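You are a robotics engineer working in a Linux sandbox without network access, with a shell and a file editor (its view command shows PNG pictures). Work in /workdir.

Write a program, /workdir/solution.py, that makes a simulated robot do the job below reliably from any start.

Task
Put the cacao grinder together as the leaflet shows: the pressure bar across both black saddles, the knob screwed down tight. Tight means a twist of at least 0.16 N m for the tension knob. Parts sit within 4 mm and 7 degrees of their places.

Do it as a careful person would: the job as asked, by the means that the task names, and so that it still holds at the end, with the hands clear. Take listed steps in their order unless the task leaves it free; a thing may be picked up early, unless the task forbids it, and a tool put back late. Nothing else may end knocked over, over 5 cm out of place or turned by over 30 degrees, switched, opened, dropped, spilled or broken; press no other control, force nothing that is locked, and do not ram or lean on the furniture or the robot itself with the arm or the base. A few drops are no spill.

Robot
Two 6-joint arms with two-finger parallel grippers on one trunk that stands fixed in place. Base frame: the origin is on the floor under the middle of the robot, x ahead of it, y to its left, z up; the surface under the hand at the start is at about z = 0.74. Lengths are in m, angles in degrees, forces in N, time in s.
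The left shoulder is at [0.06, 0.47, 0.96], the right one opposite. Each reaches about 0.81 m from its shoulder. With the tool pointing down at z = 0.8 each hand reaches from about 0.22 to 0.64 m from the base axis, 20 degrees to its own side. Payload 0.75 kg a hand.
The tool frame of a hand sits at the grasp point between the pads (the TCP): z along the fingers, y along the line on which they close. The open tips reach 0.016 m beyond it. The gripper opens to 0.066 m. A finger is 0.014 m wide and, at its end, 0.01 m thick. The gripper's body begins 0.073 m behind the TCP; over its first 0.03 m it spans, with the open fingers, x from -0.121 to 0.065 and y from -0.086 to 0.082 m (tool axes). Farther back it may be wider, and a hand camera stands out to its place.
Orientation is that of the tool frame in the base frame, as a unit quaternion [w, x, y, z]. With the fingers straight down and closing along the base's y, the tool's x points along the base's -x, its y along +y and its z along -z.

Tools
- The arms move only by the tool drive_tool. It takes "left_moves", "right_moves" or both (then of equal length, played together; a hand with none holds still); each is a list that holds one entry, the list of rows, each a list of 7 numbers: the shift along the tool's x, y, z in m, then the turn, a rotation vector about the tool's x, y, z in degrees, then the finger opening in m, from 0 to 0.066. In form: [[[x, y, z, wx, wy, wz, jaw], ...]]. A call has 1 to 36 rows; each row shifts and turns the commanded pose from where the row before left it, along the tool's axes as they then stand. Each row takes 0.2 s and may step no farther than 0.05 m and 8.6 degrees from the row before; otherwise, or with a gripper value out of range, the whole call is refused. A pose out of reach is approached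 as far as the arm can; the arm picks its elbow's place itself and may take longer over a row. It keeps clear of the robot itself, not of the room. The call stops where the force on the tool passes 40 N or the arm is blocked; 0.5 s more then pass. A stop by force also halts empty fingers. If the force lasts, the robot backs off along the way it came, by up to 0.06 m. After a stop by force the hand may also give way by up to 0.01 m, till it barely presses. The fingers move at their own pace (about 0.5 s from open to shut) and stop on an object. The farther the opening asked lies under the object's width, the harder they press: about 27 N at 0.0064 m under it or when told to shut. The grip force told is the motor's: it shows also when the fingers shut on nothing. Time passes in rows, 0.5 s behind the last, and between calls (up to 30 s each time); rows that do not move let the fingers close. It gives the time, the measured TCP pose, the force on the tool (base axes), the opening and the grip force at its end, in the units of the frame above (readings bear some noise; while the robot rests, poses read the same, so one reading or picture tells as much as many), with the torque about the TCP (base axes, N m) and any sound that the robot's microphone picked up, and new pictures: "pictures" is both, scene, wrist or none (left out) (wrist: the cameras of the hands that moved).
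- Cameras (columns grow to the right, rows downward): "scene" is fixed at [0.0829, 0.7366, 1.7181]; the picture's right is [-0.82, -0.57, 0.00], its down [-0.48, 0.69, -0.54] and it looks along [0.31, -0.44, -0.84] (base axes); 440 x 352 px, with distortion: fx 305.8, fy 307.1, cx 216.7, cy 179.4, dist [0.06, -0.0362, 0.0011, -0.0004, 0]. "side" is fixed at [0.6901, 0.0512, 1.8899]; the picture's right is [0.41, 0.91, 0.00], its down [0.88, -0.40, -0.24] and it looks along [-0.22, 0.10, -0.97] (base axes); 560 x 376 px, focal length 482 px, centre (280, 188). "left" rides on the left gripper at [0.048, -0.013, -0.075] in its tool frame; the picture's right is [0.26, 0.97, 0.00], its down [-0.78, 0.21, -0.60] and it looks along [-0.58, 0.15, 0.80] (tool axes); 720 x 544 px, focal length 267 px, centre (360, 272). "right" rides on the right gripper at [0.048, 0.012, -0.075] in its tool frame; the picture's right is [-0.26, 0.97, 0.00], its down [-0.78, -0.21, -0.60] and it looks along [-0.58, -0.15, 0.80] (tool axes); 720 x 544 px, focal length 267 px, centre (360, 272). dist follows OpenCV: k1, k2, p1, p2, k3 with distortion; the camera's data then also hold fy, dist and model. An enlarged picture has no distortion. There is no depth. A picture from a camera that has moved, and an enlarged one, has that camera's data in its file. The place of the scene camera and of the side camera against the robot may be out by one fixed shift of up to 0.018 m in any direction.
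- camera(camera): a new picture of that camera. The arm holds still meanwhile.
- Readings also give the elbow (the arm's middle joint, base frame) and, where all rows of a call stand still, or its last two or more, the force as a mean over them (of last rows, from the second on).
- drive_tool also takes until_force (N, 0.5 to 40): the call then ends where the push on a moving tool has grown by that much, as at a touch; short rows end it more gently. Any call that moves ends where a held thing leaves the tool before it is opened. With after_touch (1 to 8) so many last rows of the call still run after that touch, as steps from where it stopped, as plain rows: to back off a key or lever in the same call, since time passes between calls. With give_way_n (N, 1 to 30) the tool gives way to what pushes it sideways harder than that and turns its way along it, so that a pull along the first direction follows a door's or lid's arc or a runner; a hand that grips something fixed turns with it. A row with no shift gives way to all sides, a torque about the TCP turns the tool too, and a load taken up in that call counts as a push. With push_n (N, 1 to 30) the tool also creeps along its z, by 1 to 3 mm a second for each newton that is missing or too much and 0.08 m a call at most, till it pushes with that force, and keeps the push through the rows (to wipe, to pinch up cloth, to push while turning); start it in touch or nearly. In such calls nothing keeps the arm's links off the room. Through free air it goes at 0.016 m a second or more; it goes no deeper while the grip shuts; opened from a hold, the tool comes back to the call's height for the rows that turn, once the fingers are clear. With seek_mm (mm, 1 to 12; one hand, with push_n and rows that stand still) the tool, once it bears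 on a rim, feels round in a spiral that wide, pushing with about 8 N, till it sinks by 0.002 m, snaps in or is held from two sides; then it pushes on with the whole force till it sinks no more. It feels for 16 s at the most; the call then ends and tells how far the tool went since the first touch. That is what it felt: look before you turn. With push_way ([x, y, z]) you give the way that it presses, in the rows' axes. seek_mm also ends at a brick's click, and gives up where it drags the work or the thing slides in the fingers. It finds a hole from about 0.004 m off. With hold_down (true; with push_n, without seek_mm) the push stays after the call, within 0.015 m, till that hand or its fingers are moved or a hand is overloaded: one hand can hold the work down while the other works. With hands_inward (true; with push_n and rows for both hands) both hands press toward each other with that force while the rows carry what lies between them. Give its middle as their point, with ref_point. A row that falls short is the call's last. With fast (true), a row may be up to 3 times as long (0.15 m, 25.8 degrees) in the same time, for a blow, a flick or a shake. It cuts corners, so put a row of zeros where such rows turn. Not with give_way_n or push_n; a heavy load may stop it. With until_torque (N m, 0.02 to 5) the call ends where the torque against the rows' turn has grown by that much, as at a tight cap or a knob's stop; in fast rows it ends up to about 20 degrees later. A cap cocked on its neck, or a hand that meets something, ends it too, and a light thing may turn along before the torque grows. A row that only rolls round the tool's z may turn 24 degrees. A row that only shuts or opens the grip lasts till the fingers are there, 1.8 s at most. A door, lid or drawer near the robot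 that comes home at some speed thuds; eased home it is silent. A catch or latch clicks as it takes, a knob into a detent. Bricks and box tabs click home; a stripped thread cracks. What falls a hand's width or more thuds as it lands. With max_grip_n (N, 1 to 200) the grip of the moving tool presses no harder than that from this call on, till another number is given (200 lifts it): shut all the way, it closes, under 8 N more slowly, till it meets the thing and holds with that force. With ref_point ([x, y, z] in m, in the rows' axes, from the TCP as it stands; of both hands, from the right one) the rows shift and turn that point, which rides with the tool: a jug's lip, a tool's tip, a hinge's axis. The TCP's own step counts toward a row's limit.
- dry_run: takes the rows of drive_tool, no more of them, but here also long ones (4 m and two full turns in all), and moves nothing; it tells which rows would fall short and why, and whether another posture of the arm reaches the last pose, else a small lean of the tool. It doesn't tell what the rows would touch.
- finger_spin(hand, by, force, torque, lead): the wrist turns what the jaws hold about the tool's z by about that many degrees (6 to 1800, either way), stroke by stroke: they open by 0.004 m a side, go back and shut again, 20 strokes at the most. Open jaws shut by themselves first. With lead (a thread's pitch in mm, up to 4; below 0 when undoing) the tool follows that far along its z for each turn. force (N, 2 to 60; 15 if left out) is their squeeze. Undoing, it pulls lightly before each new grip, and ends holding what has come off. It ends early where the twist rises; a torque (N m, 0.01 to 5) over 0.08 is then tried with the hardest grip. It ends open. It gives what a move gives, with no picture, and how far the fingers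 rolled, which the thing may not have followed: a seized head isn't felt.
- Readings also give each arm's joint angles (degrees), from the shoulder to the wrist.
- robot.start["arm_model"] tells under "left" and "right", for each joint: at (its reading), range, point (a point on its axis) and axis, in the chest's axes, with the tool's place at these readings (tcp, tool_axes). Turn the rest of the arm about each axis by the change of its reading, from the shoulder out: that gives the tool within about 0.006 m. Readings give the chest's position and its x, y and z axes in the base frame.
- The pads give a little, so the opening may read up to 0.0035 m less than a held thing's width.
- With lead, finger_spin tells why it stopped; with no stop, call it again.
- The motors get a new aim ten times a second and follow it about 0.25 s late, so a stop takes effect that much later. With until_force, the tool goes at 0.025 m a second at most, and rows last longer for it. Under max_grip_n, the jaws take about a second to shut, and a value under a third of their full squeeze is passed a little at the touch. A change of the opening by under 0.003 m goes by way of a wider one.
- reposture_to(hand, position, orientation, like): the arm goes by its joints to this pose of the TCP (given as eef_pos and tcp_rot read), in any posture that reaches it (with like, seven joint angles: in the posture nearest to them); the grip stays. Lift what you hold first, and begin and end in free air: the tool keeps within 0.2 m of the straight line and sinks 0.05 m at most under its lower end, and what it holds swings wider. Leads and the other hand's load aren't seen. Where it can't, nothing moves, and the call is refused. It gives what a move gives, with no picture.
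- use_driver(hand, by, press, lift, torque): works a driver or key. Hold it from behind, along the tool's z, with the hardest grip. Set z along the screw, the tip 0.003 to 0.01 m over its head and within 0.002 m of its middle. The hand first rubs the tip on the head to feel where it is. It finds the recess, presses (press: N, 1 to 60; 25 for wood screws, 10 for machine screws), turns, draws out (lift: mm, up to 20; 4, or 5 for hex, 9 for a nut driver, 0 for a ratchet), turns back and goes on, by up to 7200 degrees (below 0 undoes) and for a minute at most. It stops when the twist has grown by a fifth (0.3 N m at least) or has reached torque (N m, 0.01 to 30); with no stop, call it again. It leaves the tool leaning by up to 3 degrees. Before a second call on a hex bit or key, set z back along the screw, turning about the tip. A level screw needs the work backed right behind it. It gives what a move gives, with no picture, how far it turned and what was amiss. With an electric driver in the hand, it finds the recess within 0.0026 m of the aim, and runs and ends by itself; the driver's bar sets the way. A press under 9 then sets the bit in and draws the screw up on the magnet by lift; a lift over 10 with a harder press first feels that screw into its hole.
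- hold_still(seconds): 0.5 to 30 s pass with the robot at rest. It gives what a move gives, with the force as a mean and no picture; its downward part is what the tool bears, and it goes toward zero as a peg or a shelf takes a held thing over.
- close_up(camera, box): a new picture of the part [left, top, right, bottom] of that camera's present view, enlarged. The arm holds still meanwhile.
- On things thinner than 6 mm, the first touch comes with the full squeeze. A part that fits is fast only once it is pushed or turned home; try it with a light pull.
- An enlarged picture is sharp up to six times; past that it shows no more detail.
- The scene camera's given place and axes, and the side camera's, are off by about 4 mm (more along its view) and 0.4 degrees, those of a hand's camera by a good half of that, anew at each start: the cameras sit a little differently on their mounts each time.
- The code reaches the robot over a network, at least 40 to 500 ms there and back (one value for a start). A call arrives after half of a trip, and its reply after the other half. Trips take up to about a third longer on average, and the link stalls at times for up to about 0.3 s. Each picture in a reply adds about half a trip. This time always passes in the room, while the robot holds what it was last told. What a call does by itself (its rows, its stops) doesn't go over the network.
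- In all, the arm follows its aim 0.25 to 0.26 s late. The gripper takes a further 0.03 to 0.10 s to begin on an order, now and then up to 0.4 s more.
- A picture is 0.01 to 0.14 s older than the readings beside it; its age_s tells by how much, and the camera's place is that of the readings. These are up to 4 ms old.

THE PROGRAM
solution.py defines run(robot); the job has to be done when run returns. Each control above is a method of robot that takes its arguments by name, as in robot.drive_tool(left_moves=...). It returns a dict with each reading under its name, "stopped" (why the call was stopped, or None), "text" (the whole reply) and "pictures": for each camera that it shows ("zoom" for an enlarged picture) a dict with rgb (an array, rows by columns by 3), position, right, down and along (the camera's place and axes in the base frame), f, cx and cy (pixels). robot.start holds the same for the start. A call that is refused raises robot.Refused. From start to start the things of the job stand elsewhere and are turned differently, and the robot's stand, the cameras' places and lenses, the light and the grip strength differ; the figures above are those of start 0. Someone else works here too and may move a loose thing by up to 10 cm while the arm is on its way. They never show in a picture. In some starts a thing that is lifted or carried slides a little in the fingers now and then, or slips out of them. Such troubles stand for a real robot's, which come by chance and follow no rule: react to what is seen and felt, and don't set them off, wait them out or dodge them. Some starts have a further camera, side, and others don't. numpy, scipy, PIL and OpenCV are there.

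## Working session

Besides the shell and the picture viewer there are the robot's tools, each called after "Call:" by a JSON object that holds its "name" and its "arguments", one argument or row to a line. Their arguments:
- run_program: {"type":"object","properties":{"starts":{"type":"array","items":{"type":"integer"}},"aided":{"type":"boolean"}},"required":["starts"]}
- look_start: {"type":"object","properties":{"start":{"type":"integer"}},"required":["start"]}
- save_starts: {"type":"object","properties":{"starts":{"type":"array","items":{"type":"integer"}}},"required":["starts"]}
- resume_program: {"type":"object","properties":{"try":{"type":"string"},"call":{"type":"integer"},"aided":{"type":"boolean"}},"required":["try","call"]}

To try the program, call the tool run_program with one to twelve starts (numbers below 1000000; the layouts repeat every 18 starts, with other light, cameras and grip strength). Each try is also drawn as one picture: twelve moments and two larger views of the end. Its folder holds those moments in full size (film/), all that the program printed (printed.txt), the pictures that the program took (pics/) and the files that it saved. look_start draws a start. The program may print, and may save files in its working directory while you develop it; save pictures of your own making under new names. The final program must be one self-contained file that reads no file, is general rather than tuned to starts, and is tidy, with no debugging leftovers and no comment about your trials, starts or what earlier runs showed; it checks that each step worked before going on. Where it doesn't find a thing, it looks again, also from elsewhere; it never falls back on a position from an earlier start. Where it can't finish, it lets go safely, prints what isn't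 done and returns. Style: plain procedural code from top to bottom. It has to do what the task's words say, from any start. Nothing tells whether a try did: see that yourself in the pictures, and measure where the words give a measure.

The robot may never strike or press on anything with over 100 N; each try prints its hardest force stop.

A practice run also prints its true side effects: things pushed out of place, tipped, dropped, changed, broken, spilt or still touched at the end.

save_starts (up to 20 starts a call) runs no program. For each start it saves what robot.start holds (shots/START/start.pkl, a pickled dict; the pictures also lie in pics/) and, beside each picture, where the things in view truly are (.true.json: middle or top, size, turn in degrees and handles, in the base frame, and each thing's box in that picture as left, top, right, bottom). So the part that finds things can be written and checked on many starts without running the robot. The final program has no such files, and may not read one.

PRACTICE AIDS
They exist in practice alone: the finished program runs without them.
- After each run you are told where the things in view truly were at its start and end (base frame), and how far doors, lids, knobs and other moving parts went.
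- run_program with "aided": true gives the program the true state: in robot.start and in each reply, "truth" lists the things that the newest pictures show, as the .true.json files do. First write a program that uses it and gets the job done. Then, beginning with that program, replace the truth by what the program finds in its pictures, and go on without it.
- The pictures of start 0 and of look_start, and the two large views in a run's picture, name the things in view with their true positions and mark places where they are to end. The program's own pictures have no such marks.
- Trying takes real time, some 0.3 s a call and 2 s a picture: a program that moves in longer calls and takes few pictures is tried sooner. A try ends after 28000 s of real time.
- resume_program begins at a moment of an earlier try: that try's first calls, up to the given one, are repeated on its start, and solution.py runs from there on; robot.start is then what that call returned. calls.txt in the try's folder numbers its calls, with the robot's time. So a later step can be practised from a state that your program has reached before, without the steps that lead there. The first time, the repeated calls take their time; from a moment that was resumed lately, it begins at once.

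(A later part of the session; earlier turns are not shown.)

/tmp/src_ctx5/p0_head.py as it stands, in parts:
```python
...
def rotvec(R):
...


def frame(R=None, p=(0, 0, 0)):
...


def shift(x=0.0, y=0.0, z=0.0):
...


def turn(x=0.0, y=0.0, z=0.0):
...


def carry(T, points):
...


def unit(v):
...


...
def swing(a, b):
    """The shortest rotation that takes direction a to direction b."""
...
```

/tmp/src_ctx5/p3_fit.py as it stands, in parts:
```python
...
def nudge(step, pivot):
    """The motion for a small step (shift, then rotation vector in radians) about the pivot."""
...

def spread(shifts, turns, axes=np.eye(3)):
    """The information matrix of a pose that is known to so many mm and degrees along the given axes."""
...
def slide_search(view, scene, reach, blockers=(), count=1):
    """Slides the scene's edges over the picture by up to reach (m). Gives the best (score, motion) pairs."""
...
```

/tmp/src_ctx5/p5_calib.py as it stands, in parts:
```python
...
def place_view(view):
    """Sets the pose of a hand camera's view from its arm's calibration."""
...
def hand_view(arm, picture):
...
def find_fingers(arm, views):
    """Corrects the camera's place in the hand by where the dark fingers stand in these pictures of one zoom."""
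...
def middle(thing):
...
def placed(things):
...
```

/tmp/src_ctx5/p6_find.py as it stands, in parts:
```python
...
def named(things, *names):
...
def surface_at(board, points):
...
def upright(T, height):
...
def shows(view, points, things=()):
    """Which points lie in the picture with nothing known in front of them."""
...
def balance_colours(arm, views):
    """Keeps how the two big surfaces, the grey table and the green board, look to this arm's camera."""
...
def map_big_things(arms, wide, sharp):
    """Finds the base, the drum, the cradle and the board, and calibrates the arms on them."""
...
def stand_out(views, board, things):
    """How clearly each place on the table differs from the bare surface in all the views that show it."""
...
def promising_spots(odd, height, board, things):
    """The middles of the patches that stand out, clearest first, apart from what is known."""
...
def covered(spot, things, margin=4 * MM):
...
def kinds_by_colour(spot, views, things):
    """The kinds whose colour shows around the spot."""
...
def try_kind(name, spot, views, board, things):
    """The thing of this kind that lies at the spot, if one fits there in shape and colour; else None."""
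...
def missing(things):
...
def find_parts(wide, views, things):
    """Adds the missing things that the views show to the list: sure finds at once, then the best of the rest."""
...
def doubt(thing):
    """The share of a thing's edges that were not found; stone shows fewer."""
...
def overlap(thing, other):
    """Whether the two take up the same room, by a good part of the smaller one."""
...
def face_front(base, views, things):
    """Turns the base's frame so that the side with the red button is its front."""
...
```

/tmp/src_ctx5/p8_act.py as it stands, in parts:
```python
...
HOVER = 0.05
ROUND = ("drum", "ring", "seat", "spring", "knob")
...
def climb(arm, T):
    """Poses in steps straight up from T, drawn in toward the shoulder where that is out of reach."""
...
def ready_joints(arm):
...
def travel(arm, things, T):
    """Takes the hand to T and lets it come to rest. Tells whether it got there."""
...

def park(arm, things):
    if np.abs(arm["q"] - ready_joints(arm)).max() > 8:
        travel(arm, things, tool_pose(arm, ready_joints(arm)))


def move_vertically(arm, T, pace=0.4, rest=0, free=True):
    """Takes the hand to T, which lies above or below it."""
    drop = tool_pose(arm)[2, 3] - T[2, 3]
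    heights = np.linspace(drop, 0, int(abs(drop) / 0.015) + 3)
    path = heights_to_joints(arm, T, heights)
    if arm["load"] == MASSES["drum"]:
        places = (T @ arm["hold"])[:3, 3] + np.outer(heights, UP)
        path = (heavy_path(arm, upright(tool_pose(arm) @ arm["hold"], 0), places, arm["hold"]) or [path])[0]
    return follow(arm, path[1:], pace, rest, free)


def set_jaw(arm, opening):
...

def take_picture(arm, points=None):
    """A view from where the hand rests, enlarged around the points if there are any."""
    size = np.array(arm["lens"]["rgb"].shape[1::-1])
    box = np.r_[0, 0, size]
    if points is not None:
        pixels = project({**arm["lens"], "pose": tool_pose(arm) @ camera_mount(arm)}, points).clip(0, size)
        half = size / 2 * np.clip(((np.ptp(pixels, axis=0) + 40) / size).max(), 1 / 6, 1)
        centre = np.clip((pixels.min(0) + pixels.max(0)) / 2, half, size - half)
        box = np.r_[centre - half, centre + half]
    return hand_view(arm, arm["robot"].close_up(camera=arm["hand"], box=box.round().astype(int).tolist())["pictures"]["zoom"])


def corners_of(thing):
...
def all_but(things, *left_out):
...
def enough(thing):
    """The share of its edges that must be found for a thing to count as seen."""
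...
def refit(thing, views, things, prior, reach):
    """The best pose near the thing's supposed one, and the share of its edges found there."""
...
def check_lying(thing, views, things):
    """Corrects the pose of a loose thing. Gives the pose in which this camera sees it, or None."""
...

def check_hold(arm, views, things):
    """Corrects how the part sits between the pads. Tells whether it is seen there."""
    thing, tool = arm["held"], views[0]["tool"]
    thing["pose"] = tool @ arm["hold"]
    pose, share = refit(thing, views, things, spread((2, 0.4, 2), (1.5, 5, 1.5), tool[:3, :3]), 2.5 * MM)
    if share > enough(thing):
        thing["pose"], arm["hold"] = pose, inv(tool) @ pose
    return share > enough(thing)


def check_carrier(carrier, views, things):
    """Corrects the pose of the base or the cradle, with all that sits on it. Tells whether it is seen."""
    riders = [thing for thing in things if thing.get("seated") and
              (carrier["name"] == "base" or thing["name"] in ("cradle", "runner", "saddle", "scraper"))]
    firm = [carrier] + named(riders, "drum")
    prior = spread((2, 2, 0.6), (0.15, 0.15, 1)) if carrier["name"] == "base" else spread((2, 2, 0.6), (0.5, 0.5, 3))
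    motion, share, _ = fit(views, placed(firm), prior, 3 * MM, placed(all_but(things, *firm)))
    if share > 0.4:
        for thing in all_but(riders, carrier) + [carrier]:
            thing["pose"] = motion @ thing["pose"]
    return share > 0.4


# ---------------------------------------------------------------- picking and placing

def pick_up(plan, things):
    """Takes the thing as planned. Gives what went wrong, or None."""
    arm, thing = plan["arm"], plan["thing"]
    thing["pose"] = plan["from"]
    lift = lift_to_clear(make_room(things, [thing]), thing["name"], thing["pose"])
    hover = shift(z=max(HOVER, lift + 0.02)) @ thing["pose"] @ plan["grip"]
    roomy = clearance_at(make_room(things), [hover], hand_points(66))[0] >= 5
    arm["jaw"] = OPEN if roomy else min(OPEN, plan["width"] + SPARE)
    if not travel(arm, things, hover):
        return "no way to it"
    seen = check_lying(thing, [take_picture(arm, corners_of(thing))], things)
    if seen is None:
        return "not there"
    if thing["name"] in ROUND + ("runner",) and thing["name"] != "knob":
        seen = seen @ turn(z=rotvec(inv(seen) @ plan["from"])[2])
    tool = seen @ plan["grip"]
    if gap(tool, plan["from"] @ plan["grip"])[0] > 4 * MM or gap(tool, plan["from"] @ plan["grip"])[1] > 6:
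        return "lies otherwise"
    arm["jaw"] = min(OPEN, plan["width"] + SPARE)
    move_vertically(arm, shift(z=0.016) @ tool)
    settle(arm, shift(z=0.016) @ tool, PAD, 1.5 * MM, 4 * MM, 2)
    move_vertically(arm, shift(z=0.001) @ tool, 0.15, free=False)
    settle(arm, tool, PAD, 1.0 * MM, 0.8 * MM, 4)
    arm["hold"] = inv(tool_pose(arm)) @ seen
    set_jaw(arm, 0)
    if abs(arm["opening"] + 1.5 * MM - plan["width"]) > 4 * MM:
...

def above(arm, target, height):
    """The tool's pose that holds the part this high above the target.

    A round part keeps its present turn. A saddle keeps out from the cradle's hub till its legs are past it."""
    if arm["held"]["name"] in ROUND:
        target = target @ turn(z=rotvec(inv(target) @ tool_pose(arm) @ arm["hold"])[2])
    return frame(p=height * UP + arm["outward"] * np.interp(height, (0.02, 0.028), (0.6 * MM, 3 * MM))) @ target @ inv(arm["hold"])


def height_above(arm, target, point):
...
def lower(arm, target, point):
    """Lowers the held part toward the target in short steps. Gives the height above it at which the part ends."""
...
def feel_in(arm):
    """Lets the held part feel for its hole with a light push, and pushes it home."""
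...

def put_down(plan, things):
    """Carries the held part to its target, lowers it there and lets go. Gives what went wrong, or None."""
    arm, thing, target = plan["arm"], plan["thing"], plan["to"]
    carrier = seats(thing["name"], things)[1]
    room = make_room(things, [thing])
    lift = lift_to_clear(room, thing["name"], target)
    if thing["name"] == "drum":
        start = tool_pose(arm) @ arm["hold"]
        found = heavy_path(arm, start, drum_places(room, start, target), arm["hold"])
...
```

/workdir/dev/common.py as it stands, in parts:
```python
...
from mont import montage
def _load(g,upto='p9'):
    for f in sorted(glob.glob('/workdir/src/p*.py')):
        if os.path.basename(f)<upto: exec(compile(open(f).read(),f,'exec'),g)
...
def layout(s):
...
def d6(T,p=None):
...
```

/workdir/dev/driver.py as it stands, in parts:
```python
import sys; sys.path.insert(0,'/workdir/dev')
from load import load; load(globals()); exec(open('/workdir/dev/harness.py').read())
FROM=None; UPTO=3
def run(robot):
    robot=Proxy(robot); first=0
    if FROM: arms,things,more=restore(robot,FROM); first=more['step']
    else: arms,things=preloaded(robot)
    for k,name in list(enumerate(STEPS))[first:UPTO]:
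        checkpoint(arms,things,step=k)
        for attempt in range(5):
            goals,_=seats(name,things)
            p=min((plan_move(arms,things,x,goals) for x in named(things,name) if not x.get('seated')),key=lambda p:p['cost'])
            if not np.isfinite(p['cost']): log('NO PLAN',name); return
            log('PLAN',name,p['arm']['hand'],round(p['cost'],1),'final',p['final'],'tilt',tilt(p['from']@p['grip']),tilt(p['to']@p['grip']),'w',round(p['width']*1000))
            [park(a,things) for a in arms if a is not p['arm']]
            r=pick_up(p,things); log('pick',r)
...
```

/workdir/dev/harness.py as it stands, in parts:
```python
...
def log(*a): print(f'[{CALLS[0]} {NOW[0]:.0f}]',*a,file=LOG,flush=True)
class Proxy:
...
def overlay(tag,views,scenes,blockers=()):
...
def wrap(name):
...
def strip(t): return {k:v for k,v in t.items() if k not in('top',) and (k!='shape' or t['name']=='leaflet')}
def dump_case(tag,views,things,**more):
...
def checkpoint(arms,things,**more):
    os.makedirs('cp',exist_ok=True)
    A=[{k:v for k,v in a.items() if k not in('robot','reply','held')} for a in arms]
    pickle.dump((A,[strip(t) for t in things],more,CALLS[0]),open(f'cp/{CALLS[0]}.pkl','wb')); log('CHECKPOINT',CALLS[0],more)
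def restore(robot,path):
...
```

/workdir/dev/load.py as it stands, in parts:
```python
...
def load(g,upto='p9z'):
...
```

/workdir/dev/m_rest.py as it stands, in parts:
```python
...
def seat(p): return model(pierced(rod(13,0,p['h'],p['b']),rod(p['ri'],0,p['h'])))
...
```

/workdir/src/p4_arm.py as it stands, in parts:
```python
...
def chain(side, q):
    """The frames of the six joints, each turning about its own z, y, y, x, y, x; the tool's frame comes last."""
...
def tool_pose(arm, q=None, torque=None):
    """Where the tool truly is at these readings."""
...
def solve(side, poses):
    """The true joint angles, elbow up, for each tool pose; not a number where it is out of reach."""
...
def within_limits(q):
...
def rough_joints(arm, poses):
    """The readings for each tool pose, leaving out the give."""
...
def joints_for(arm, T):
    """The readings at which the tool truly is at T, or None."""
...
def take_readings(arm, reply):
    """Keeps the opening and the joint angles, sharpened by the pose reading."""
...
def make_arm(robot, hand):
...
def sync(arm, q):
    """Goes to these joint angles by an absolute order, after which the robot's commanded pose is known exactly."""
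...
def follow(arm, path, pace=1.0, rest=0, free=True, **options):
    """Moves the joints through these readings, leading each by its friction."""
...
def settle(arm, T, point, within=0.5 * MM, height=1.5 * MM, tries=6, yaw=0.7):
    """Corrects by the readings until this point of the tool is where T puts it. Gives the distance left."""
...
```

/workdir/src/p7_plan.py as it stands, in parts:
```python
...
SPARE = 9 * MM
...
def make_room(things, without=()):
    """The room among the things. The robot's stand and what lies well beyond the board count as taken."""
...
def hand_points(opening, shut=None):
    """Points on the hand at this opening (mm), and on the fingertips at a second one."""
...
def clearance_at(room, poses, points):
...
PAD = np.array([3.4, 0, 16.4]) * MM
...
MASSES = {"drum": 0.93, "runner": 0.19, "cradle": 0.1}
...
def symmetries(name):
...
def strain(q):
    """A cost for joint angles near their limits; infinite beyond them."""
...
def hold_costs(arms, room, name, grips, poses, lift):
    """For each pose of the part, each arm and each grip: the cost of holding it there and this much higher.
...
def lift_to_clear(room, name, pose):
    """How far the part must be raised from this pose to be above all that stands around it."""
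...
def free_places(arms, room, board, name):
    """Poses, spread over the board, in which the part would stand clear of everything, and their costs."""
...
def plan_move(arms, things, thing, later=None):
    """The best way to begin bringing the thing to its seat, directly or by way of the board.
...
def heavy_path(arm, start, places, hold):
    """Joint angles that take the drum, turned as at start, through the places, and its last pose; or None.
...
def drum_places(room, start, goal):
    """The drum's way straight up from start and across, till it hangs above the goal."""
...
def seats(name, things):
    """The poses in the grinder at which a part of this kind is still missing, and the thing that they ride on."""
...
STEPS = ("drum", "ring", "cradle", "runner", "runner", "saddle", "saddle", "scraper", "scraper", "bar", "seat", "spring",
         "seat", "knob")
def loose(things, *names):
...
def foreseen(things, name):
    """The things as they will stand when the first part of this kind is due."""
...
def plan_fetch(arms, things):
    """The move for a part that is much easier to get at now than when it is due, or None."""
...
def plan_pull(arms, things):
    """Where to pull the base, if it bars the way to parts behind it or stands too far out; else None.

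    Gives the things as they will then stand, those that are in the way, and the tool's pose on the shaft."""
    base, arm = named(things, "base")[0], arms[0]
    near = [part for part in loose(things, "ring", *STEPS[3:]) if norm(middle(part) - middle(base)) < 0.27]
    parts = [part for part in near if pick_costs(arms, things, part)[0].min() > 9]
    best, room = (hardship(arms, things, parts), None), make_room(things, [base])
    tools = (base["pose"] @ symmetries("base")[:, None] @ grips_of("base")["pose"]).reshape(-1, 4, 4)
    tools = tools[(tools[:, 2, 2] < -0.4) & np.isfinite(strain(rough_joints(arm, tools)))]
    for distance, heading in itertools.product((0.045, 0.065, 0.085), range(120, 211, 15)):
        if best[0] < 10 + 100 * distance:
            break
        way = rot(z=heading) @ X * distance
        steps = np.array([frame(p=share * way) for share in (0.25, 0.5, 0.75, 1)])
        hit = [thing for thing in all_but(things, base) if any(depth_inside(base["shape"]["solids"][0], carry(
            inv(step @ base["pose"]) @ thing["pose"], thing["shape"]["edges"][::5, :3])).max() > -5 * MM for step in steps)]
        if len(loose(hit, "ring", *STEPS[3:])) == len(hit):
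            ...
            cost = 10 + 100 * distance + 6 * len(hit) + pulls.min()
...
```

```bash
cd /workdir/dev
cat f7.py f8.py; python3 f8.py 0 1 2 3 4 5 6 7 8 > /tmp/a.txt 2>&1 & python3 f8.py 9 10 11 12 13 14 15 16 17 > /tmp/b.txt 2>&1; wait; cat /tmp/a.txt /tmp/b.txt | cut -c1-260
```

```text
from common import *
for s in map(int,sys.argv[1:]):
    t0=time.time(); arms,views=survey(s); wide=views[::3]; sharp=[v for i,v in enumerate(views) if i%3]
    things,S=map_big_things(list(arms.values()),wide,sharp); things=[things[k] for k in(1,2,0,3)]; t1=time.time()
    pickle.dump(({h:a['errors'] for h,a in arms.items()},[t['pose'] for t in things]),open(f'cal/{s}.pkl','wb'))
    print(s,len(S),np.percentile([x['miss'] for x in S],[50,90]).round(1),round(t1-t0),[(round(norm(t['pose'][:2,3]-u['pose'][:2,3])*1000),round((rotvec(t['pose']@inv(u['pose']))[2]+45)%90-45,1)) for t,u in zip(things,big_truth(s))][::2],[sum(x['thing'] is t for x in S) for t in things])
from common import *
for s in map(int,sys.argv[1:]):
    arms,views,things=calibrated(s); t0=time.time(); wide=views[::3]; TR=small_truth(s,things)
    face_front(things[0],wide,things); dy=rotvec(things[0]['pose']@inv(big_truth(s)[0]['pose']))[2]
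    find_parts(wide,views,things); L=[]
    for n,c,t in TR:
        d=min([norm(middle(x)-c) for x in named(things,n)],default=9)*1000
        if d>6: L.append(f'{n}@{(c*1000).round()[:2]} {d:.0f}')
    for x in things[4:]:
        if x['name'] not in('leaflet','holder','rest') and min([norm(middle(x)-c) for n,c,t in TR if n==x['name']],default=9)>0.012: L.append(f"FALSE {x['name']}@{(middle(x)*1000).round()} {x['share']:.2f}")
    print(s,round(dy),round(time.time()-t0),missing(things),'' if named(things,'leaflet') else 'noleaf',*L)
    pickle.dump([(x['name'],x['pose'],x['shape'] if x['name']=='leaflet' else None) for x in things],open(f'cal/things{s}.pkl','wb'))
0 0 16 [] 
1 -1 16 [] 
2 0 17 ['rest'] 
3 -1 38 []  spring@[481. 508.] 277 FALSE spring@[227. 399. 749.] 0.49
4 0 33 []  spring@[304. 538.] 956 runner@[316. 626.] 90 runner@[402. 628.] 10 FALSE runner@[275.  15. 755.] 0.33 FALSE spring@[ 267. -417.  749.] 0.61
5 0 18 [] 
6 0 16 [] 
7 0 25 [] 
8 1 16 []  holder@[553. -38.] 16
9 0 47 ['runner']  runner@[315. 414.] 166
10 0 28 []  spring@[308. 478.] 573 FALSE spring@[802. 770. 749.] 0.58
11 0 15 [] 
12 0 31 ['runner']  runner@[410. 696.] 238
13 0 13 [] 
14 -1 17 ['rest'] 
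15 0 15 [] 
16 0 19 [] 
17 0 43 ['runner']  runner@[390. 561.] 143
```

```bash
cd /workdir; python3 - <<'E'
p='/workdir/src/p8_act.py'; s=open(p).read()
a=s.index('def park(arm, things):'); b=s.index('def move_vertically')
s=s[:a]+'''def park(arms, things, but=None):
    """Takes the arms out of each other's way."""
    for arm in arms:
        if arm is not but and np.abs(arm["q"] - ready_joints(arm)).max() > 8:
            travel(arm, things, tool_pose(arm, ready_joints(arm)))


'''+s[b:]
a=s.index('def check_hold'); b=s.index('def check_carrier')
s=s[:a]+'''def check_hold(arm, views, things):
    """Corrects how the part sits between the pads, where it may have slid or swung. Tells whether it is seen there."""
    thing, tool = arm["held"], views[0]["tool"]
    prior, best = spread((2, 0.4, 2), (1.5, 5, 1.5), tool[:3, :3]), (None, 0.0)
    for swung, reach in ((0, 2.5), (0, 6), (12, 4), (-12, 4), (24, 4), (-24, 4), (36, 4), (-36, 4)):
        thing["pose"] = tool @ nudge(np.radians([0, 0, 0, 0, swung, 0]), PAD) @ arm["hold"]
        pose, share = refit(thing, views, things, prior, reach * MM)
        best = (pose, share) if share > best[1] + 0.04 else best
        if best[1] > enough(thing) + 0.2:
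            break
    if best[1] > enough(thing):
        arm["hold"] = inv(tool) @ best[0]
    thing["pose"] = tool @ arm["hold"]
    return best[1] > enough(thing)


def riders_of(carrier, things):
    """The carrier and the parts that are seated on it."""
    kinds = {"base": STEPS, "cradle": ("runner", "saddle", "scraper")}.get(carrier["name"], ())
    return [carrier] + [thing for thing in named(things, *kinds) if thing.get("seated")]


'''+s[b:]
a=s.index('def check_carrier'); b=s.index('def above(')
s=s[:a]+'''def check_carrier(carrier, views, things):
    """Corrects the pose of the base or the cradle, with all that sits on it. Tells whether it is seen."""
    firm = [carrier] + named(riders_of(carrier, things)[1:], "drum")
    prior = spread((2, 2, 0.6), (0.15, 0.15, 1)) if carrier["name"] == "base" else spread((2, 2, 0.6), (0.5, 0.5, 3))
    motion, share, _ = fit(views, placed(firm), prior, 3 * MM, placed(all_but(things, *firm)))
    if share > 0.4:
        for thing in riders_of(carrier, things):
            thing["pose"] = motion @ thing["pose"]
    return share > 0.4


def look_at(arms, things, point, radius, earlier=()):
    """A wide and an enlarged view of the surroundings of the point, from another side than the earlier views."""
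    turns = np.array([frame(rot(z=heading) @ rot(y=-tilt) @ DOWN @ rot(z=spin)) for heading in range(-90, 91, 30)
                      for tilt in (0, 15, 30, 45) for spin in range(0, 360, 60)])
    sights, room, options = turns[:, :3, :3] @ unit(np.array([-0.22, 0, 1])), make_room(things), []
    around = point + 0.5 * radius * np.array([X, -X, Y, -Y, 0 * X])
    for arm, distance in itertools.product(arms, (0.17, 0.24, 0.31)):
        tools = turns.copy()
        tools[:, :3, 3] = point - distance * sights - turns[:, :3, :3] @ arm["eye"][:3, 3]
        q = rough_joints(arm, tools)
        costs = strain(q) + 4 * (1 + sights[:, 2]) + np.abs(np.nan_to_num(q) - arm["q"]).max(1) / 150
        costs += 15 * abs(distance - 0.12 - 1.5 * radius)
        for view in earlier:
            costs += 12 * np.maximum(sights @ unit(point - view["pose"][:3, 3]) - 0.85, 0)
        for i in np.argsort(costs)[:np.isfinite(costs).sum()][:40]:
            if clearance_at(room, tools[i:i + 1], hand_points(66))[0] >= 20:
                view = {**arm["lens"], "pose": tools[i] @ arm["eye"], "blockers": []}
                taller = [thing for thing in all_but(things) if not covered(point, [thing])]
                options.append((costs[i] - 6 * shows(view, around, taller).mean(), arm, tools[i]))
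    for _, arm, tool in sorted(options, key=lambda option: option[0])[:4]:
        park(arms, things, but=arm)
        arm["jaw"] = arm["jaw"] if arm["held"] else OPEN
        if travel(arm, things, tool):
            return [take_picture(arm), take_picture(arm, point + radius * np.vstack([np.eye(3), -np.eye(2, 3)]))]
    return []


# ---------------------------------------------------------------- picking and placing

def holds(arm):
    """Whether the fingers still stand as far apart as when they took the part."""
    return arm["opening"] > 0.55 * arm["width"]


def let_go(arm):
    arm["held"] = None
    set_jaw(arm, arm["width"] + SPARE)
    arm["load"] = 0.0


def pick_up(plan, things):
    """Takes the thing as planned. Gives what went wrong, or None."""
    arm, thing = plan["arm"], plan["thing"]
    thing["pose"], arm["width"] = plan["from"], plan["width"]
    lift = lift_to_clear(make_room(things, [thing]), thing["name"], thing["pose"])
    hover = climb(arm, thing["pose"] @ plan["grip"])[:int(max(HOVER, lift + 0.02) / 0.02 + 1.5)][-1]
    roomy = clearance_at(make_room(things), [hover], hand_points(66))[0] >= 5
    arm["jaw"] = OPEN if roomy else min(OPEN, plan["width"] + SPARE)
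    if not travel(arm, things, hover):
        return "no way"
    seen = check_lying(thing, [take_picture(arm, corners_of(thing))], things)
    if seen is None:
        return "not there"
    if thing["name"] in ROUND + ("runner",) and thing["name"] != "knob":
        seen = seen @ turn(z=rotvec(inv(seen) @ plan["from"])[2])
    tool = seen @ plan["grip"]
    distance, angle = gap(tool @ frame(p=PAD), plan["from"] @ plan["grip"] @ frame(p=PAD))
    if (distance > 4 * MM or angle > 6 or not within_limits(rough_joints(arm, tool))) and not plan.get("insist"):
        return "lies otherwise"
    arm["jaw"] = min(OPEN, plan["width"] + SPARE)
    move_vertically(arm, shift(z=0.016) @ tool)
    settle(arm, shift(z=0.016) @ tool, PAD, 1.5 * MM, 4 * MM, 2)
    move_vertically(arm, shift(z=0.001) @ tool, 0.15, free=False)
    settle(arm, tool, PAD, 1.0 * MM, 0.8 * MM, 4)
    grip = inv(seen) @ tool_pose(arm)
    set_jaw(arm, 0)
    if not holds(arm) or arm["opening"] > plan["width"] + 3 * MM:
        let_go(arm)
        move_vertically(arm, hover, rest=3)
        return "missed"
    square_on = frame(swing(grip[:3, 1], plan["grip"][:3, 1]) @ grip[:3, :3])
    square_on[:3, 3] = carry(grip, PAD) - square_on[:3, :3] @ PAD
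    square_on = square_on @ shift(y=(plan["grip"][:3, 3] - square_on[:3, 3]) @ square_on[:3, 1])
    arm["hold"], arm["held"], arm["load"] = inv(square_on), thing, MASSES.get(thing["name"], 0.02)
    if thing["name"] != "drum":
        move_vertically(arm, shift(z=hover[2, 3] - tool[2, 3]) @ tool, 0.25)
    return None if holds(arm) else "slipped"


'''+s[b:]
a=s.index('def put_down(')
s=s[:a]+'''def lowest_point(arm, target):
    """The middle of the held part's underside at the target, in the tool's frame."""
    shape = arm["held"]["shape"]
    return carry(arm["hold"] @ inv(target), np.r_[carry(target, shape["middle"])[:2], carry(target, shape["corners"])[:, 2].min()])


def bring_over(plan, things):
    """Carries the held part to just above its target and checks both. Gives what went wrong, or None."""
    arm, thing = plan["arm"], plan["thing"]
    carrier, room = seats(thing["name"], things)[1], make_room(things, [thing])
    plan["lift"] = lift_to_clear(room, thing["name"], plan["to"])
    if thing["name"] == "drum":
        start = tool_pose(arm) @ arm["hold"]
        found = heavy_path(arm, start, drum_places(room, start, plan["to"]), arm["hold"])
        there = found and follow(arm, found[0], 0.6, rest=3)
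    else:
        there = travel(arm, things, shift(z=plan["lift"] + 0.012) @ plan["to"] @ inv(arm["hold"]))
    thing["pose"] = tool_pose(arm) @ arm["hold"]
    if not holds(arm):
        return "slipped"
    if not there:
        return "not carried"
    views = [take_picture(arm, np.vstack([corners_of(thing), corners_of(thing) - 0.03 * UP]))]
    if not check_hold(arm, views, things) and plan["final"] and thing["name"] != "drum":
        return "askew in the hand"
    if plan["final"]:
        on_carrier = inv(carrier["pose"]) @ plan["to"]
        if not check_carrier(carrier, views + [take_picture(arm)], things) and thing["name"] != "drum":
            return "seat not there"
        plan["to"] = carrier["pose"] @ on_carrier
    arm["outward"] = unit((plan["to"] - carrier["pose"])[:3, 3] * [1, 1, 0]) * (thing["name"] == "saddle" and plan["final"])
    tool = plan["to"] @ inv(arm["hold"])
    if plan["final"] and thing["name"] != "drum" and (
            joints_for(arm, tool) is None or not clearance_at(room, [shift(z=3 * MM) @ tool], hand_points(round(arm["opening"] / MM)))[0]):
        return "askew in the hand"
    return None


def put_down(plan, things):
    """Carries the held part to its target, lowers it there and lets go. Gives what went wrong, or None."""
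    arm, thing = plan["arm"], plan["thing"]
    for _ in range(3):
        trouble = bring_over(plan, things)
        if trouble:
            return trouble
        target, point = plan["to"], lowest_point(arm, plan["to"])
        move_vertically(arm, above(arm, target, plan["lift"] + MM), 0.15)
        if plan["final"]:
            settle(arm, above(arm, target, plan["lift"] + MM), point, 0.7 * MM, 3 * MM, 3, 8 if thing["name"] in ROUND else 1)
        if lower(arm, target, point) > 3 * MM and plan["final"] and holds(arm):
            feel_in(arm)
        thing["pose"] = tool_pose(arm) @ arm["hold"]
        if not holds(arm):
            return "slipped"
        if height_above(arm, target, point) < (4 if plan["final"] else 12) * MM:
            thing["pose"] = above(arm, target, -plan["drop"]) @ arm["hold"]
            let_go(arm)
            arm["lift"] = max(HOVER, plan["lift"] + 0.012)
            move_vertically(arm, shift(z=arm["lift"]) @ tool_pose(arm))
            set_jaw(arm, OPEN)
            return None
    return "stuck"


def lay_down(plan, arms, things):
    """Puts the held part on a free place of the board, or failing that where it came from."""
    arm, thing = plan["arm"], plan["thing"]
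    room, target = make_room(things, [thing]), plan["from"]
    if thing["name"] != "drum":
        places, lay = free_places(arms, room, named(things, "board")[0], thing["name"])
        grip = {"pose": inv(arm["hold"])[None], "width": np.array([arm["width"]])}
        costs, twins = hold_costs([arm], room, thing["name"], grip, places, 0.03)
        if np.isfinite(costs).any():
            best = (costs[:, 0, 0] + lay).argmin()
            target = places[best] @ symmetries(thing["name"])[twins[best, 0, 0]]
    if put_down({**plan, "to": target, "final": False, "drop": 0}, things):
        let_go(arm)


def pull_base(arms, things, tool, way):
    """Takes the shaft low down and draws the base along the board."""
    arm, base = arms[0], named(things, "base")[0]
    park(arms, things, but=arm)
    arm["jaw"], arm["width"], grip = OPEN, 0.0176, inv(base["pose"]) @ tool
    if not travel(arm, things, shift(z=0.04) @ tool) or not check_carrier(base, [take_picture(arm)], things):
        return
    arm["jaw"], tool = 0.034, base["pose"] @ grip
    move_vertically(arm, tool)
    settle(arm, tool, PAD, 1.5 * MM, 2 * MM, 3)
    set_jaw(arm, 0)
    for _ in range(6):
        done = (tool_pose(arm) - tool)[:3, 3] @ way / (way @ way)
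        path = [joints_for(arm, frame(p=share * way + 5 * MM * UP) @ tool) for share in np.arange(done + 0.1, 1.2, 0.1)]
        if done > 0.9 or not holds(arm) or any(q is None for q in path):
            break
        follow(arm, path, 0.1, free=False)
    base["pose"] = frame(p=(tool_pose(arm) - tool)[:3, 3] * [1, 1, 0]) @ base["pose"]
    sync(arm, arm["q"])
    set_jaw(arm, OPEN)
    move_vertically(arm, shift(z=0.04) @ tool_pose(arm))
'''
open(p,'w').write(s)

open('/workdir/src/p9_main.py','w').write('''

# ---------------------------------------------------------------- searching

# Places of the hand, with its heading, slant and spin, from which the cameras take in the whole table.
SURVEY = {
    "left": [(0.33, 0.46, 1.05, 0, 0, 0), (0.34, 0.68, 1.05, 10, 0, 10), (0.55, 0.62, 1.04, 0, 5, 0),
             (0.68, 0.42, 1.04, -5, 35, 160), (0.62, 0.14, 1.05, -30, 45, -150), (0.55, 0.3, 1.05, -20, 10, -20),
             (0.5, 0.08, 1.05, -40, 28, -40), (0.4, 0.1, 1.05, 10, 20, -20), (0.33, 0, 1.05, -60, 15, -60),
             (0.33, 0.28, 1.06, 0, -5, 0), (0.45, 0.35, 1.05, -70, 25, 80)],
    "right": [(0.33, -0.3, 1.05, 0, 0, 0), (0.33, -0.02, 1.05, 55, 12, 55), (0.4, -0.05, 1.05, 10, 25, 20),
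              (0.52, -0.08, 1.05, 40, 28, 40), (0.55, -0.32, 1.04, 15, 5, 15), (0.64, -0.2, 1.05, 25, 40, 150),
              (0.42, -0.1, 1.05, 80, 25, -60)],
}


def survey(arms):
    """Wide and enlarged views of the table from high above it. The arms start and end parked."""
    wide, sharp = [], []
    for arm in arms:
        arm["jaw"] = OPEN
        for x, y, z, heading, slant, spin in SURVEY[arm["hand"]]:
            follow(arm, [solve(arm["side"], frame(rot(z=heading) @ rot(y=-slant) @ DOWN @ rot(z=spin), (x, y, z)))], rest=2)
            wide.append(take_picture(arm))
            sharp += [enlarged(arm, box) for box in ((20, 0, 380, 272), (340, 0, 700, 272))]
        follow(arm, [ready_joints(arm)])
    return wide, sharp


def first_look(arms):
    """Calibrates the arms and gives the things on the table."""
    for arm in arms:
        sync(arm, ready_joints(arm))
    wide, sharp = survey(arms)
    for arm in arms:
        own = [view for view in wide if view["arm"] is arm]
        find_fingers(arm, own)
        balance_colours(arm, [place_view(view) for view in own])
    sharp = [place_view(view) for view in sharp]
    things, _ = map_big_things(arms, wide, sharp)
    face_front(named(things, "base")[0], wide, things)
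    search_views(arms, things, wide, sharp)
    return things


def forget(things, thing):
    things[:] = [other for other in things if other is not thing]


def inspect(arms, things, spot, names):
    """Looks closely at the spot from two sides, and adds the thing that lies there if it is of one of these kinds."""
    board, views = named(things, "board")[0], []
    radius = 0.012 + max(SHAPES[name]["reach"] for name in names)
    for _ in range(2):
        views += look_at(arms, things, spot + 0.01 * UP, radius, views)[1:]
    found = sorted(filter(None, (try_kind(name, spot, views, board, all_but(things)) for name in names)), key=doubt)
    if found and doubt(found[0]) < 0.5 and not any(overlap(found[0], other) for other in all_but(things)):
        things.append({**found[0], "sure": True})


def search_views(arms, things, wide, sharp):
    """Adds the missing things that the views show, with a closer look at doubtful ones and at unexplained spots."""
    board = named(things, "board")[0]
    find_parts(wide, wide + sharp, things)
    for thing in [thing for thing in loose(things) if "share" in thing and not thing.get("sure")]:
        if doubt(thing) > 0.36 or thing["name"] == "spring":
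            forget(things, thing)
            inspect(arms, things, np.r_[middle(thing)[:2], surface_at(board, middle(thing))], [thing["name"]])
        thing["sure"] = True
    if set(missing(things)) & set(STEPS):
        looks = 0
        for spot in promising_spots(*stand_out(wide, board, all_but(things)), board, all_but(things)):
            names = set(kinds_by_colour(spot, wide + sharp, all_but(things))) & set(missing(things)) & set(STEPS)
            if names and looks < 8 and not covered(spot, all_but(things)):
                inspect(arms, things, spot, sorted(names))
                looks += 1


def search(arms, things):
    """Surveys the whole table anew for the missing parts."""
    park(arms, things)
    search_views(arms, things, *survey(arms))


def find_big_again(arms, things, thing):
    """Looks around for the base, the drum or the cradle, and moves what rides on it along. Tells whether it is found."""
    riders, views, found = riders_of(thing, things), [], [(np.eye(4), 0.0)]
    firm = [thing] + named(riders[1:], "drum", "cradle")
    blockers = placed(all_but(things, *riders))
    for _ in range(2):
        views += look_at(arms, things, middle(thing) * [1, 1, 0] + (BOARD_TOP + 0.06) * UP, 0.12, views)[:1]
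    guesses = []
    for view, yaw in itertools.product(views, range(-40, 41, 10) if thing["name"] == "base" else range(0, RESTS[thing["name"]][0][1], 10)):
        motion = upright(thing["pose"], BOARD_TOP) @ turn(z=yaw) @ inv(thing["pose"])
        scene = [(shape, motion @ T) for shape, T in placed(firm)]
        guesses += [(score, slide @ motion) for score, slide in slide_search(view, scene, 0.12, blockers)]
    for _, motion in sorted(guesses, key=lambda guess: -guess[0])[:4]:
        for reach in (0.02, 0.005):
            motion = upright(motion @ thing["pose"], BOARD_TOP) @ inv(thing["pose"])
            scene = [(shape, motion @ T) for shape, T in placed(firm)]
            step, share, _ = fit(views, scene, spread((30, 30, 1), (0.2, 0.2, 10)), reach, blockers)
            motion = step @ motion
        found.append((motion, share))
    motion, share = max(found, key=lambda pair: pair[1])
    for rider in riders if share > 0.4 else ():
        rider["pose"] = motion @ rider["pose"]
    return share > 0.4


def find_again(arms, things, thing):
    """Looks for a loose thing that isn't where it was thought to be."""
    if thing["name"] in ("drum", "cradle"):
        find_big_again(arms, things, thing)
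        return
    forget(things, thing)
    spot, wide, sharp = middle(thing) * [1, 1, 0] + BOARD_TOP * UP, [], []
    for _ in range(2):
        views = look_at(arms, things, spot, 0.12, wide)
        wide, sharp = wide + views[:1], sharp + views[1:]
    if wide:
        search_views(arms, things, wide, sharp)


# ---------------------------------------------------------------- the job

def is_seated(plan, things):
    """Looks whether the part that was let go sits in its place. If it is seen out of place, its pose is kept."""
    thing = plan["thing"]
    pose, share = refit(thing, [take_picture(plan["arm"], corners_of(thing))], things, spread(2, 3), 3 * MM)
    if share < enough(thing):
        return True
    if thing["name"] in ROUND + ("runner",):
        pose = pose @ turn(z=rotvec(inv(pose) @ thing["pose"])[2])
    distance, angle = gap(pose @ frame(p=thing["shape"]["middle"]), thing["pose"] @ frame(p=thing["shape"]["middle"]))
    seated = distance < 4 * MM and angle < 7
    if not seated or thing["name"] in ("cradle", "runner"):
        thing["pose"] = pose
    return seated


def carry_out(plan, arms, things):
    """Makes one planned move, and keeps track of the part whatever becomes of it. Gives what went wrong, or None."""
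    arm, thing = plan["arm"], plan["thing"]
    park(arms, things, but=arm)
    trouble = pick_up(plan, things) or put_down(plan, things)
    if arm["held"] and holds(arm):
        lay_down(plan, arms, things)
    elif arm["held"]:
        let_go(arm)
    if trouble == "seat not there":
        find_big_again(arms, things, named(things, "base")[0])
    if not trouble and plan["final"]:
        thing["seated"] = is_seated(plan, things)
    elif trouble in ("not there", "slipped") or (
            trouble != "lies otherwise" and check_lying(thing, [take_picture(arm, corners_of(thing))], things) is None):
        find_again(arms, things, thing)
    return trouble


def make_way(arms, things):
    """Sees to it that every part and every seat can be reached when its turn comes."""
    for _ in range(5):
        pull = plan_pull(arms, things)
        if not pull:
            break
        later, in_the_way, tool = pull
        base = named(things, "base")[0]
        if in_the_way:
            plan = plan_move(arms, things, in_the_way[0], foreseen(later, in_the_way[0]["name"]))
            if np.isfinite(plan["cost"]):
                carry_out(plan, arms, things)
        else:
            pull_base(arms, things, tool, (named(later, "base")[0]["pose"] - base["pose"])[:3, 3])
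            find_big_again(arms, things, base)
    for _ in range(8):
        plan = plan_fetch(arms, things)
        if not plan:
            break
        carry_out(plan, arms, things)


def fit_part(arms, things, name):
    """Brings one part of this kind to its seat. Tells whether it sits there."""
    troubles = []
    while len(troubles) < 12:
        if not loose(things, name):
            troubles += ["not found"] * 5
            search(arms, things)
            continue
        plan = min((plan_move(arms, things, part) for part in loose(things, name)), key=lambda option: option["cost"])
        if not np.isfinite(plan["cost"]):
            troubles += ["out of reach"] * 5
            find_again(arms, things, plan["thing"])
            continue
        plan["insist"] = troubles[-2:] == ["lies otherwise"] * 2
        troubles.append(carry_out(plan, arms, things))
        if plan["thing"].get("seated"):
            return True
    return False
''')
p='/workdir/src/p8_act.py'; s=open(p).read()
s=s.replace('''def take_picture(arm, points=None):''','''def enlarged(arm, box):
    reply = arm["robot"].close_up(camera=arm["hand"], box=[round(float(side)) for side in box])
    take_readings(arm, reply)
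    return hand_view(arm, reply["pictures"]["zoom"])


def take_picture(arm, points=None):''').replace('''    return hand_view(arm, arm["robot"].close_up(camera=arm["hand"], box=box.round().astype(int).tolist())["pictures"]["zoom"])''','''    return enlarged(arm, box)''')
s=s.replace('''            arm["lift"] = max(HOVER, plan["lift"] + 0.012)
            move_vertically(arm, shift(z=arm["lift"]) @ tool_pose(arm))
''','''            move_vertically(arm, shift(z=max(HOVER, plan["lift"] + 0.012)) @ tool_pose(arm))
''')
open(p,'w').write(s)
p='/workdir/src/p7_plan.py'; s=open(p).read()
s=s.replace("tools = tools[(tools[:, 2, 2] < -0.4) & np.isfinite","tools = tools[(np.abs(tools[:, 2, 2] + 0.58) < 0.14) & np.isfinite")
open(p,'w').write(s)
E
cat dev/load.py; grep -n "close_up" runs/027_start7/calls.txt | head -2; python3 - <<'E'
p='/workdir/dev/harness.py'; s=open(p).read()
s+='''
def true_near(thing):
    L=[t for t in LAST.get('truth',[]) if t['name'].split()[-1]==thing['name']]
    return min(([round(c*1000) for c in t['centre']]+[t.get('tilt'),t.get('yaw')] for t in L),key=lambda c:norm(np.array(c[:3])/1000-middle(thing)),default=None)
@wrap('carry_out')
def _(real,p,arms,things):
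    x=p['thing']; log('PLAN',x['name'],p['arm']['hand'],round(p['cost'],1),'final' if p['final'] else 'relay','tilt',tilt(p['from']@p['grip']),tilt(p['to']@p['grip']),'w',round(p['width']*1000),'from',(middle(x)*1000).round(),'to',(carry(p['to'],x['shape']['middle'])*1000).round(),'cpu',round(time.process_time()))
    r=real(p,arms,things); log('DONE' if r is None else 'TROUBLE',x['name'],r or '','seated' if x.get('seated') else '',true_near(x) or ''); return r
@wrap('pick_up')
def _(real,p,things):
    r=real(p,things); log(' pick',r); return r
@wrap('bring_over')
def _(real,p,things):
    r=real(p,things); log(' over',r); return r
@wrap('lay_down')
def _(real,*a):
    log('LAY DOWN'); return real(*a)
@wrap('is_seated')
def _(real,p,things):
    x=p['thing']; r=real(p,things); v=LAST['view']; dump_case('seated_'+x['name'],[v],things,index=[t is x for t in things].index(True)); overlay('seated_'+x['name'],[v],[(placed([x]),(255,0,255))],placed(all_but(things,x))); return r
@wrap('enlarged')
def _(real,*a):
    LAST['view']=real(*a); return LAST['view']
@wrap('look_at')
def _(real,arms,things,point,radius,earlier=()):
    r=real(arms,things,point,radius,earlier); log('  look_at',(point*1000).round(),round(radius*1000),len(r))
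    if r: dump_case('look',r,things,point=point,radius=radius,tone=[(a['grey'],a['vivid']) for a in arms])
    return r
@wrap('inspect')
def _(real,arms,things,spot,names):
    n=len(things); real(arms,things,spot,names); log('INSPECT',(spot*1000).round(),names,'->',[(t['name'],(middle(t)*1000).round(),round(t['share'],2)) for t in things[n:]])
@wrap('find_parts')
def _(real,wide,views,things):
    n=len(things); real(wide,views,things); log('FOUND',[f"{t['name'][:4]} {(middle(t)[:2]*1000).round().astype(int)} {t.get('share',0):.2f}" for t in things[n:]],'missing',missing(things))
@wrap('find_big_again')
def _(real,arms,things,thing):
    T=thing['pose']; r=real(arms,things,thing); log('BIG AGAIN',thing['name'],r,d6(thing['pose']@inv(T),T[:3,3])); return r
@wrap('pull_base')
def _(real,arms,things,tool,way):
    log('PULL',way*1000,tilt(tool)); f=globals()['follow']
    def spy(arm,path,pace=1,*a,**k):
        r=f(arm,path,pace,*a,**k)
        if pace==0.1: log('  pulled',r,d6(tool_pose(arm)@inv(tool),tool[:3,3]),arm['reply']['left_wrist_force'])
        return r
    globals()['follow']=spy; real(arms,things,tool,way); globals()['follow']=f
@wrap('survey')
def _(real,arms):
    w,s=real(arms); os.makedirs('cases',exist_ok=True)
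    pickle.dump(([{'jpg':cv2.imencode('.jpg',v['rgb'],[1,97])[1],**{k:v[k] for k in('f','centre','opening','q','torque')},'hand':v['arm']['hand']} for v in w+s],{a['hand']:a['eye'] for a in arms}),open(f'cases/{CALLS[0]:03d}_survey.pkl','wb')); log('SURVEY'); return w,s
'''
s=s.replace("pickle.dump((A,[strip(t) for t in things],more,CALLS[0])","pickle.dump((A,[strip(t) for t in things],more,CALLS[0])")
open(p,'w').write(s)
open('/workdir/dev/driver.py','w').write('''import sys; sys.path.insert(0,'/workdir/dev')
from load import load; load(globals()); exec(open('/workdir/dev/harness.py').read())
FROM=None; UPTO=13
def run(robot):
    robot=Proxy(robot); first=-1
    if FROM: arms,things,more=restore(robot,FROM); first=more['step']
    else:
        arms=[make_arm(robot,h) for h in('left','right')]; things=first_look(arms)
    if first<0: checkpoint(arms,things,step=-1); make_way(arms,things); first=0
    for k,name in list(enumerate(STEPS))[first:UPTO]:
        checkpoint(arms,things,step=k)
        if not fit_part(arms,things,name): log('GAVE UP',name); return
    checkpoint(arms,things,step=UPTO)
    import resource; log('END cpu',round(time.process_time()),'rss',resource.getrusage(0).ru_maxrss//1024)
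''')
p='/workdir/dev/common.py'; s=open(p).read(); s=s.replace("upto='p9'","upto='q'"); open(p,'w').write(s)
E
cp dev/driver.py solution.py; cd dev; python3 -c "
from common import *
arms,things=layout(12)
for a in arms:
    print([within_limits(solve(a['side'],frame(rot(z=h)@rot(y=-s)@DOWN@rot(z=p),(x,y,z)))) for x,y,z,h,s,p in SURVEY[a['hand']]])
    Q=[ready_joints(a)]+[solve(a['side'],frame(rot(z=h)@rot(y=-s)@DOWN@rot(z=p),(x,y,z))) for x,y,z,h,s,p in SURVEY[a['hand']]]+[ready_joints(a)]
    print([round(min(carry(chain(a['side'],q)[-1],hand_points(66))[:,2].min() for q in np.linspace(u,v,20)),3) for u,v in zip(Q,Q[1:])])
"
```

```text
import glob,os
def load(g,upto='p9z'):
    for f in sorted(glob.glob('/workdir/src/p*.py')):
        if os.path.basename(f)<upto: exec(compile(open(f).read(),f,'exec'),g)
3:3 10.0 s close_up
[np.True_, np.True_, np.True_, np.True_, np.True_, np.True_, np.True_, np.True_, np.True_, np.True_, np.True_]
[np.float64(1.034), np.float64(1.034), np.float64(1.023), np.float64(1.005), np.float64(1.007), np.float64(1.011), np.float64(1.022), np.float64(1.02), np.float64(1.025), np.float64(1.025), np.float64(1.02), np.float64(1.02)]
[np.True_, np.True_, np.True_, np.True_, np.True_, np.True_, np.True_]
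[np.float64(1.034), np.float64(1.027), np.float64(1.025), np.float64(1.021), np.float64(1.019), np.float64(1.008), np.float64(1.014), np.float64(1.021)]
```

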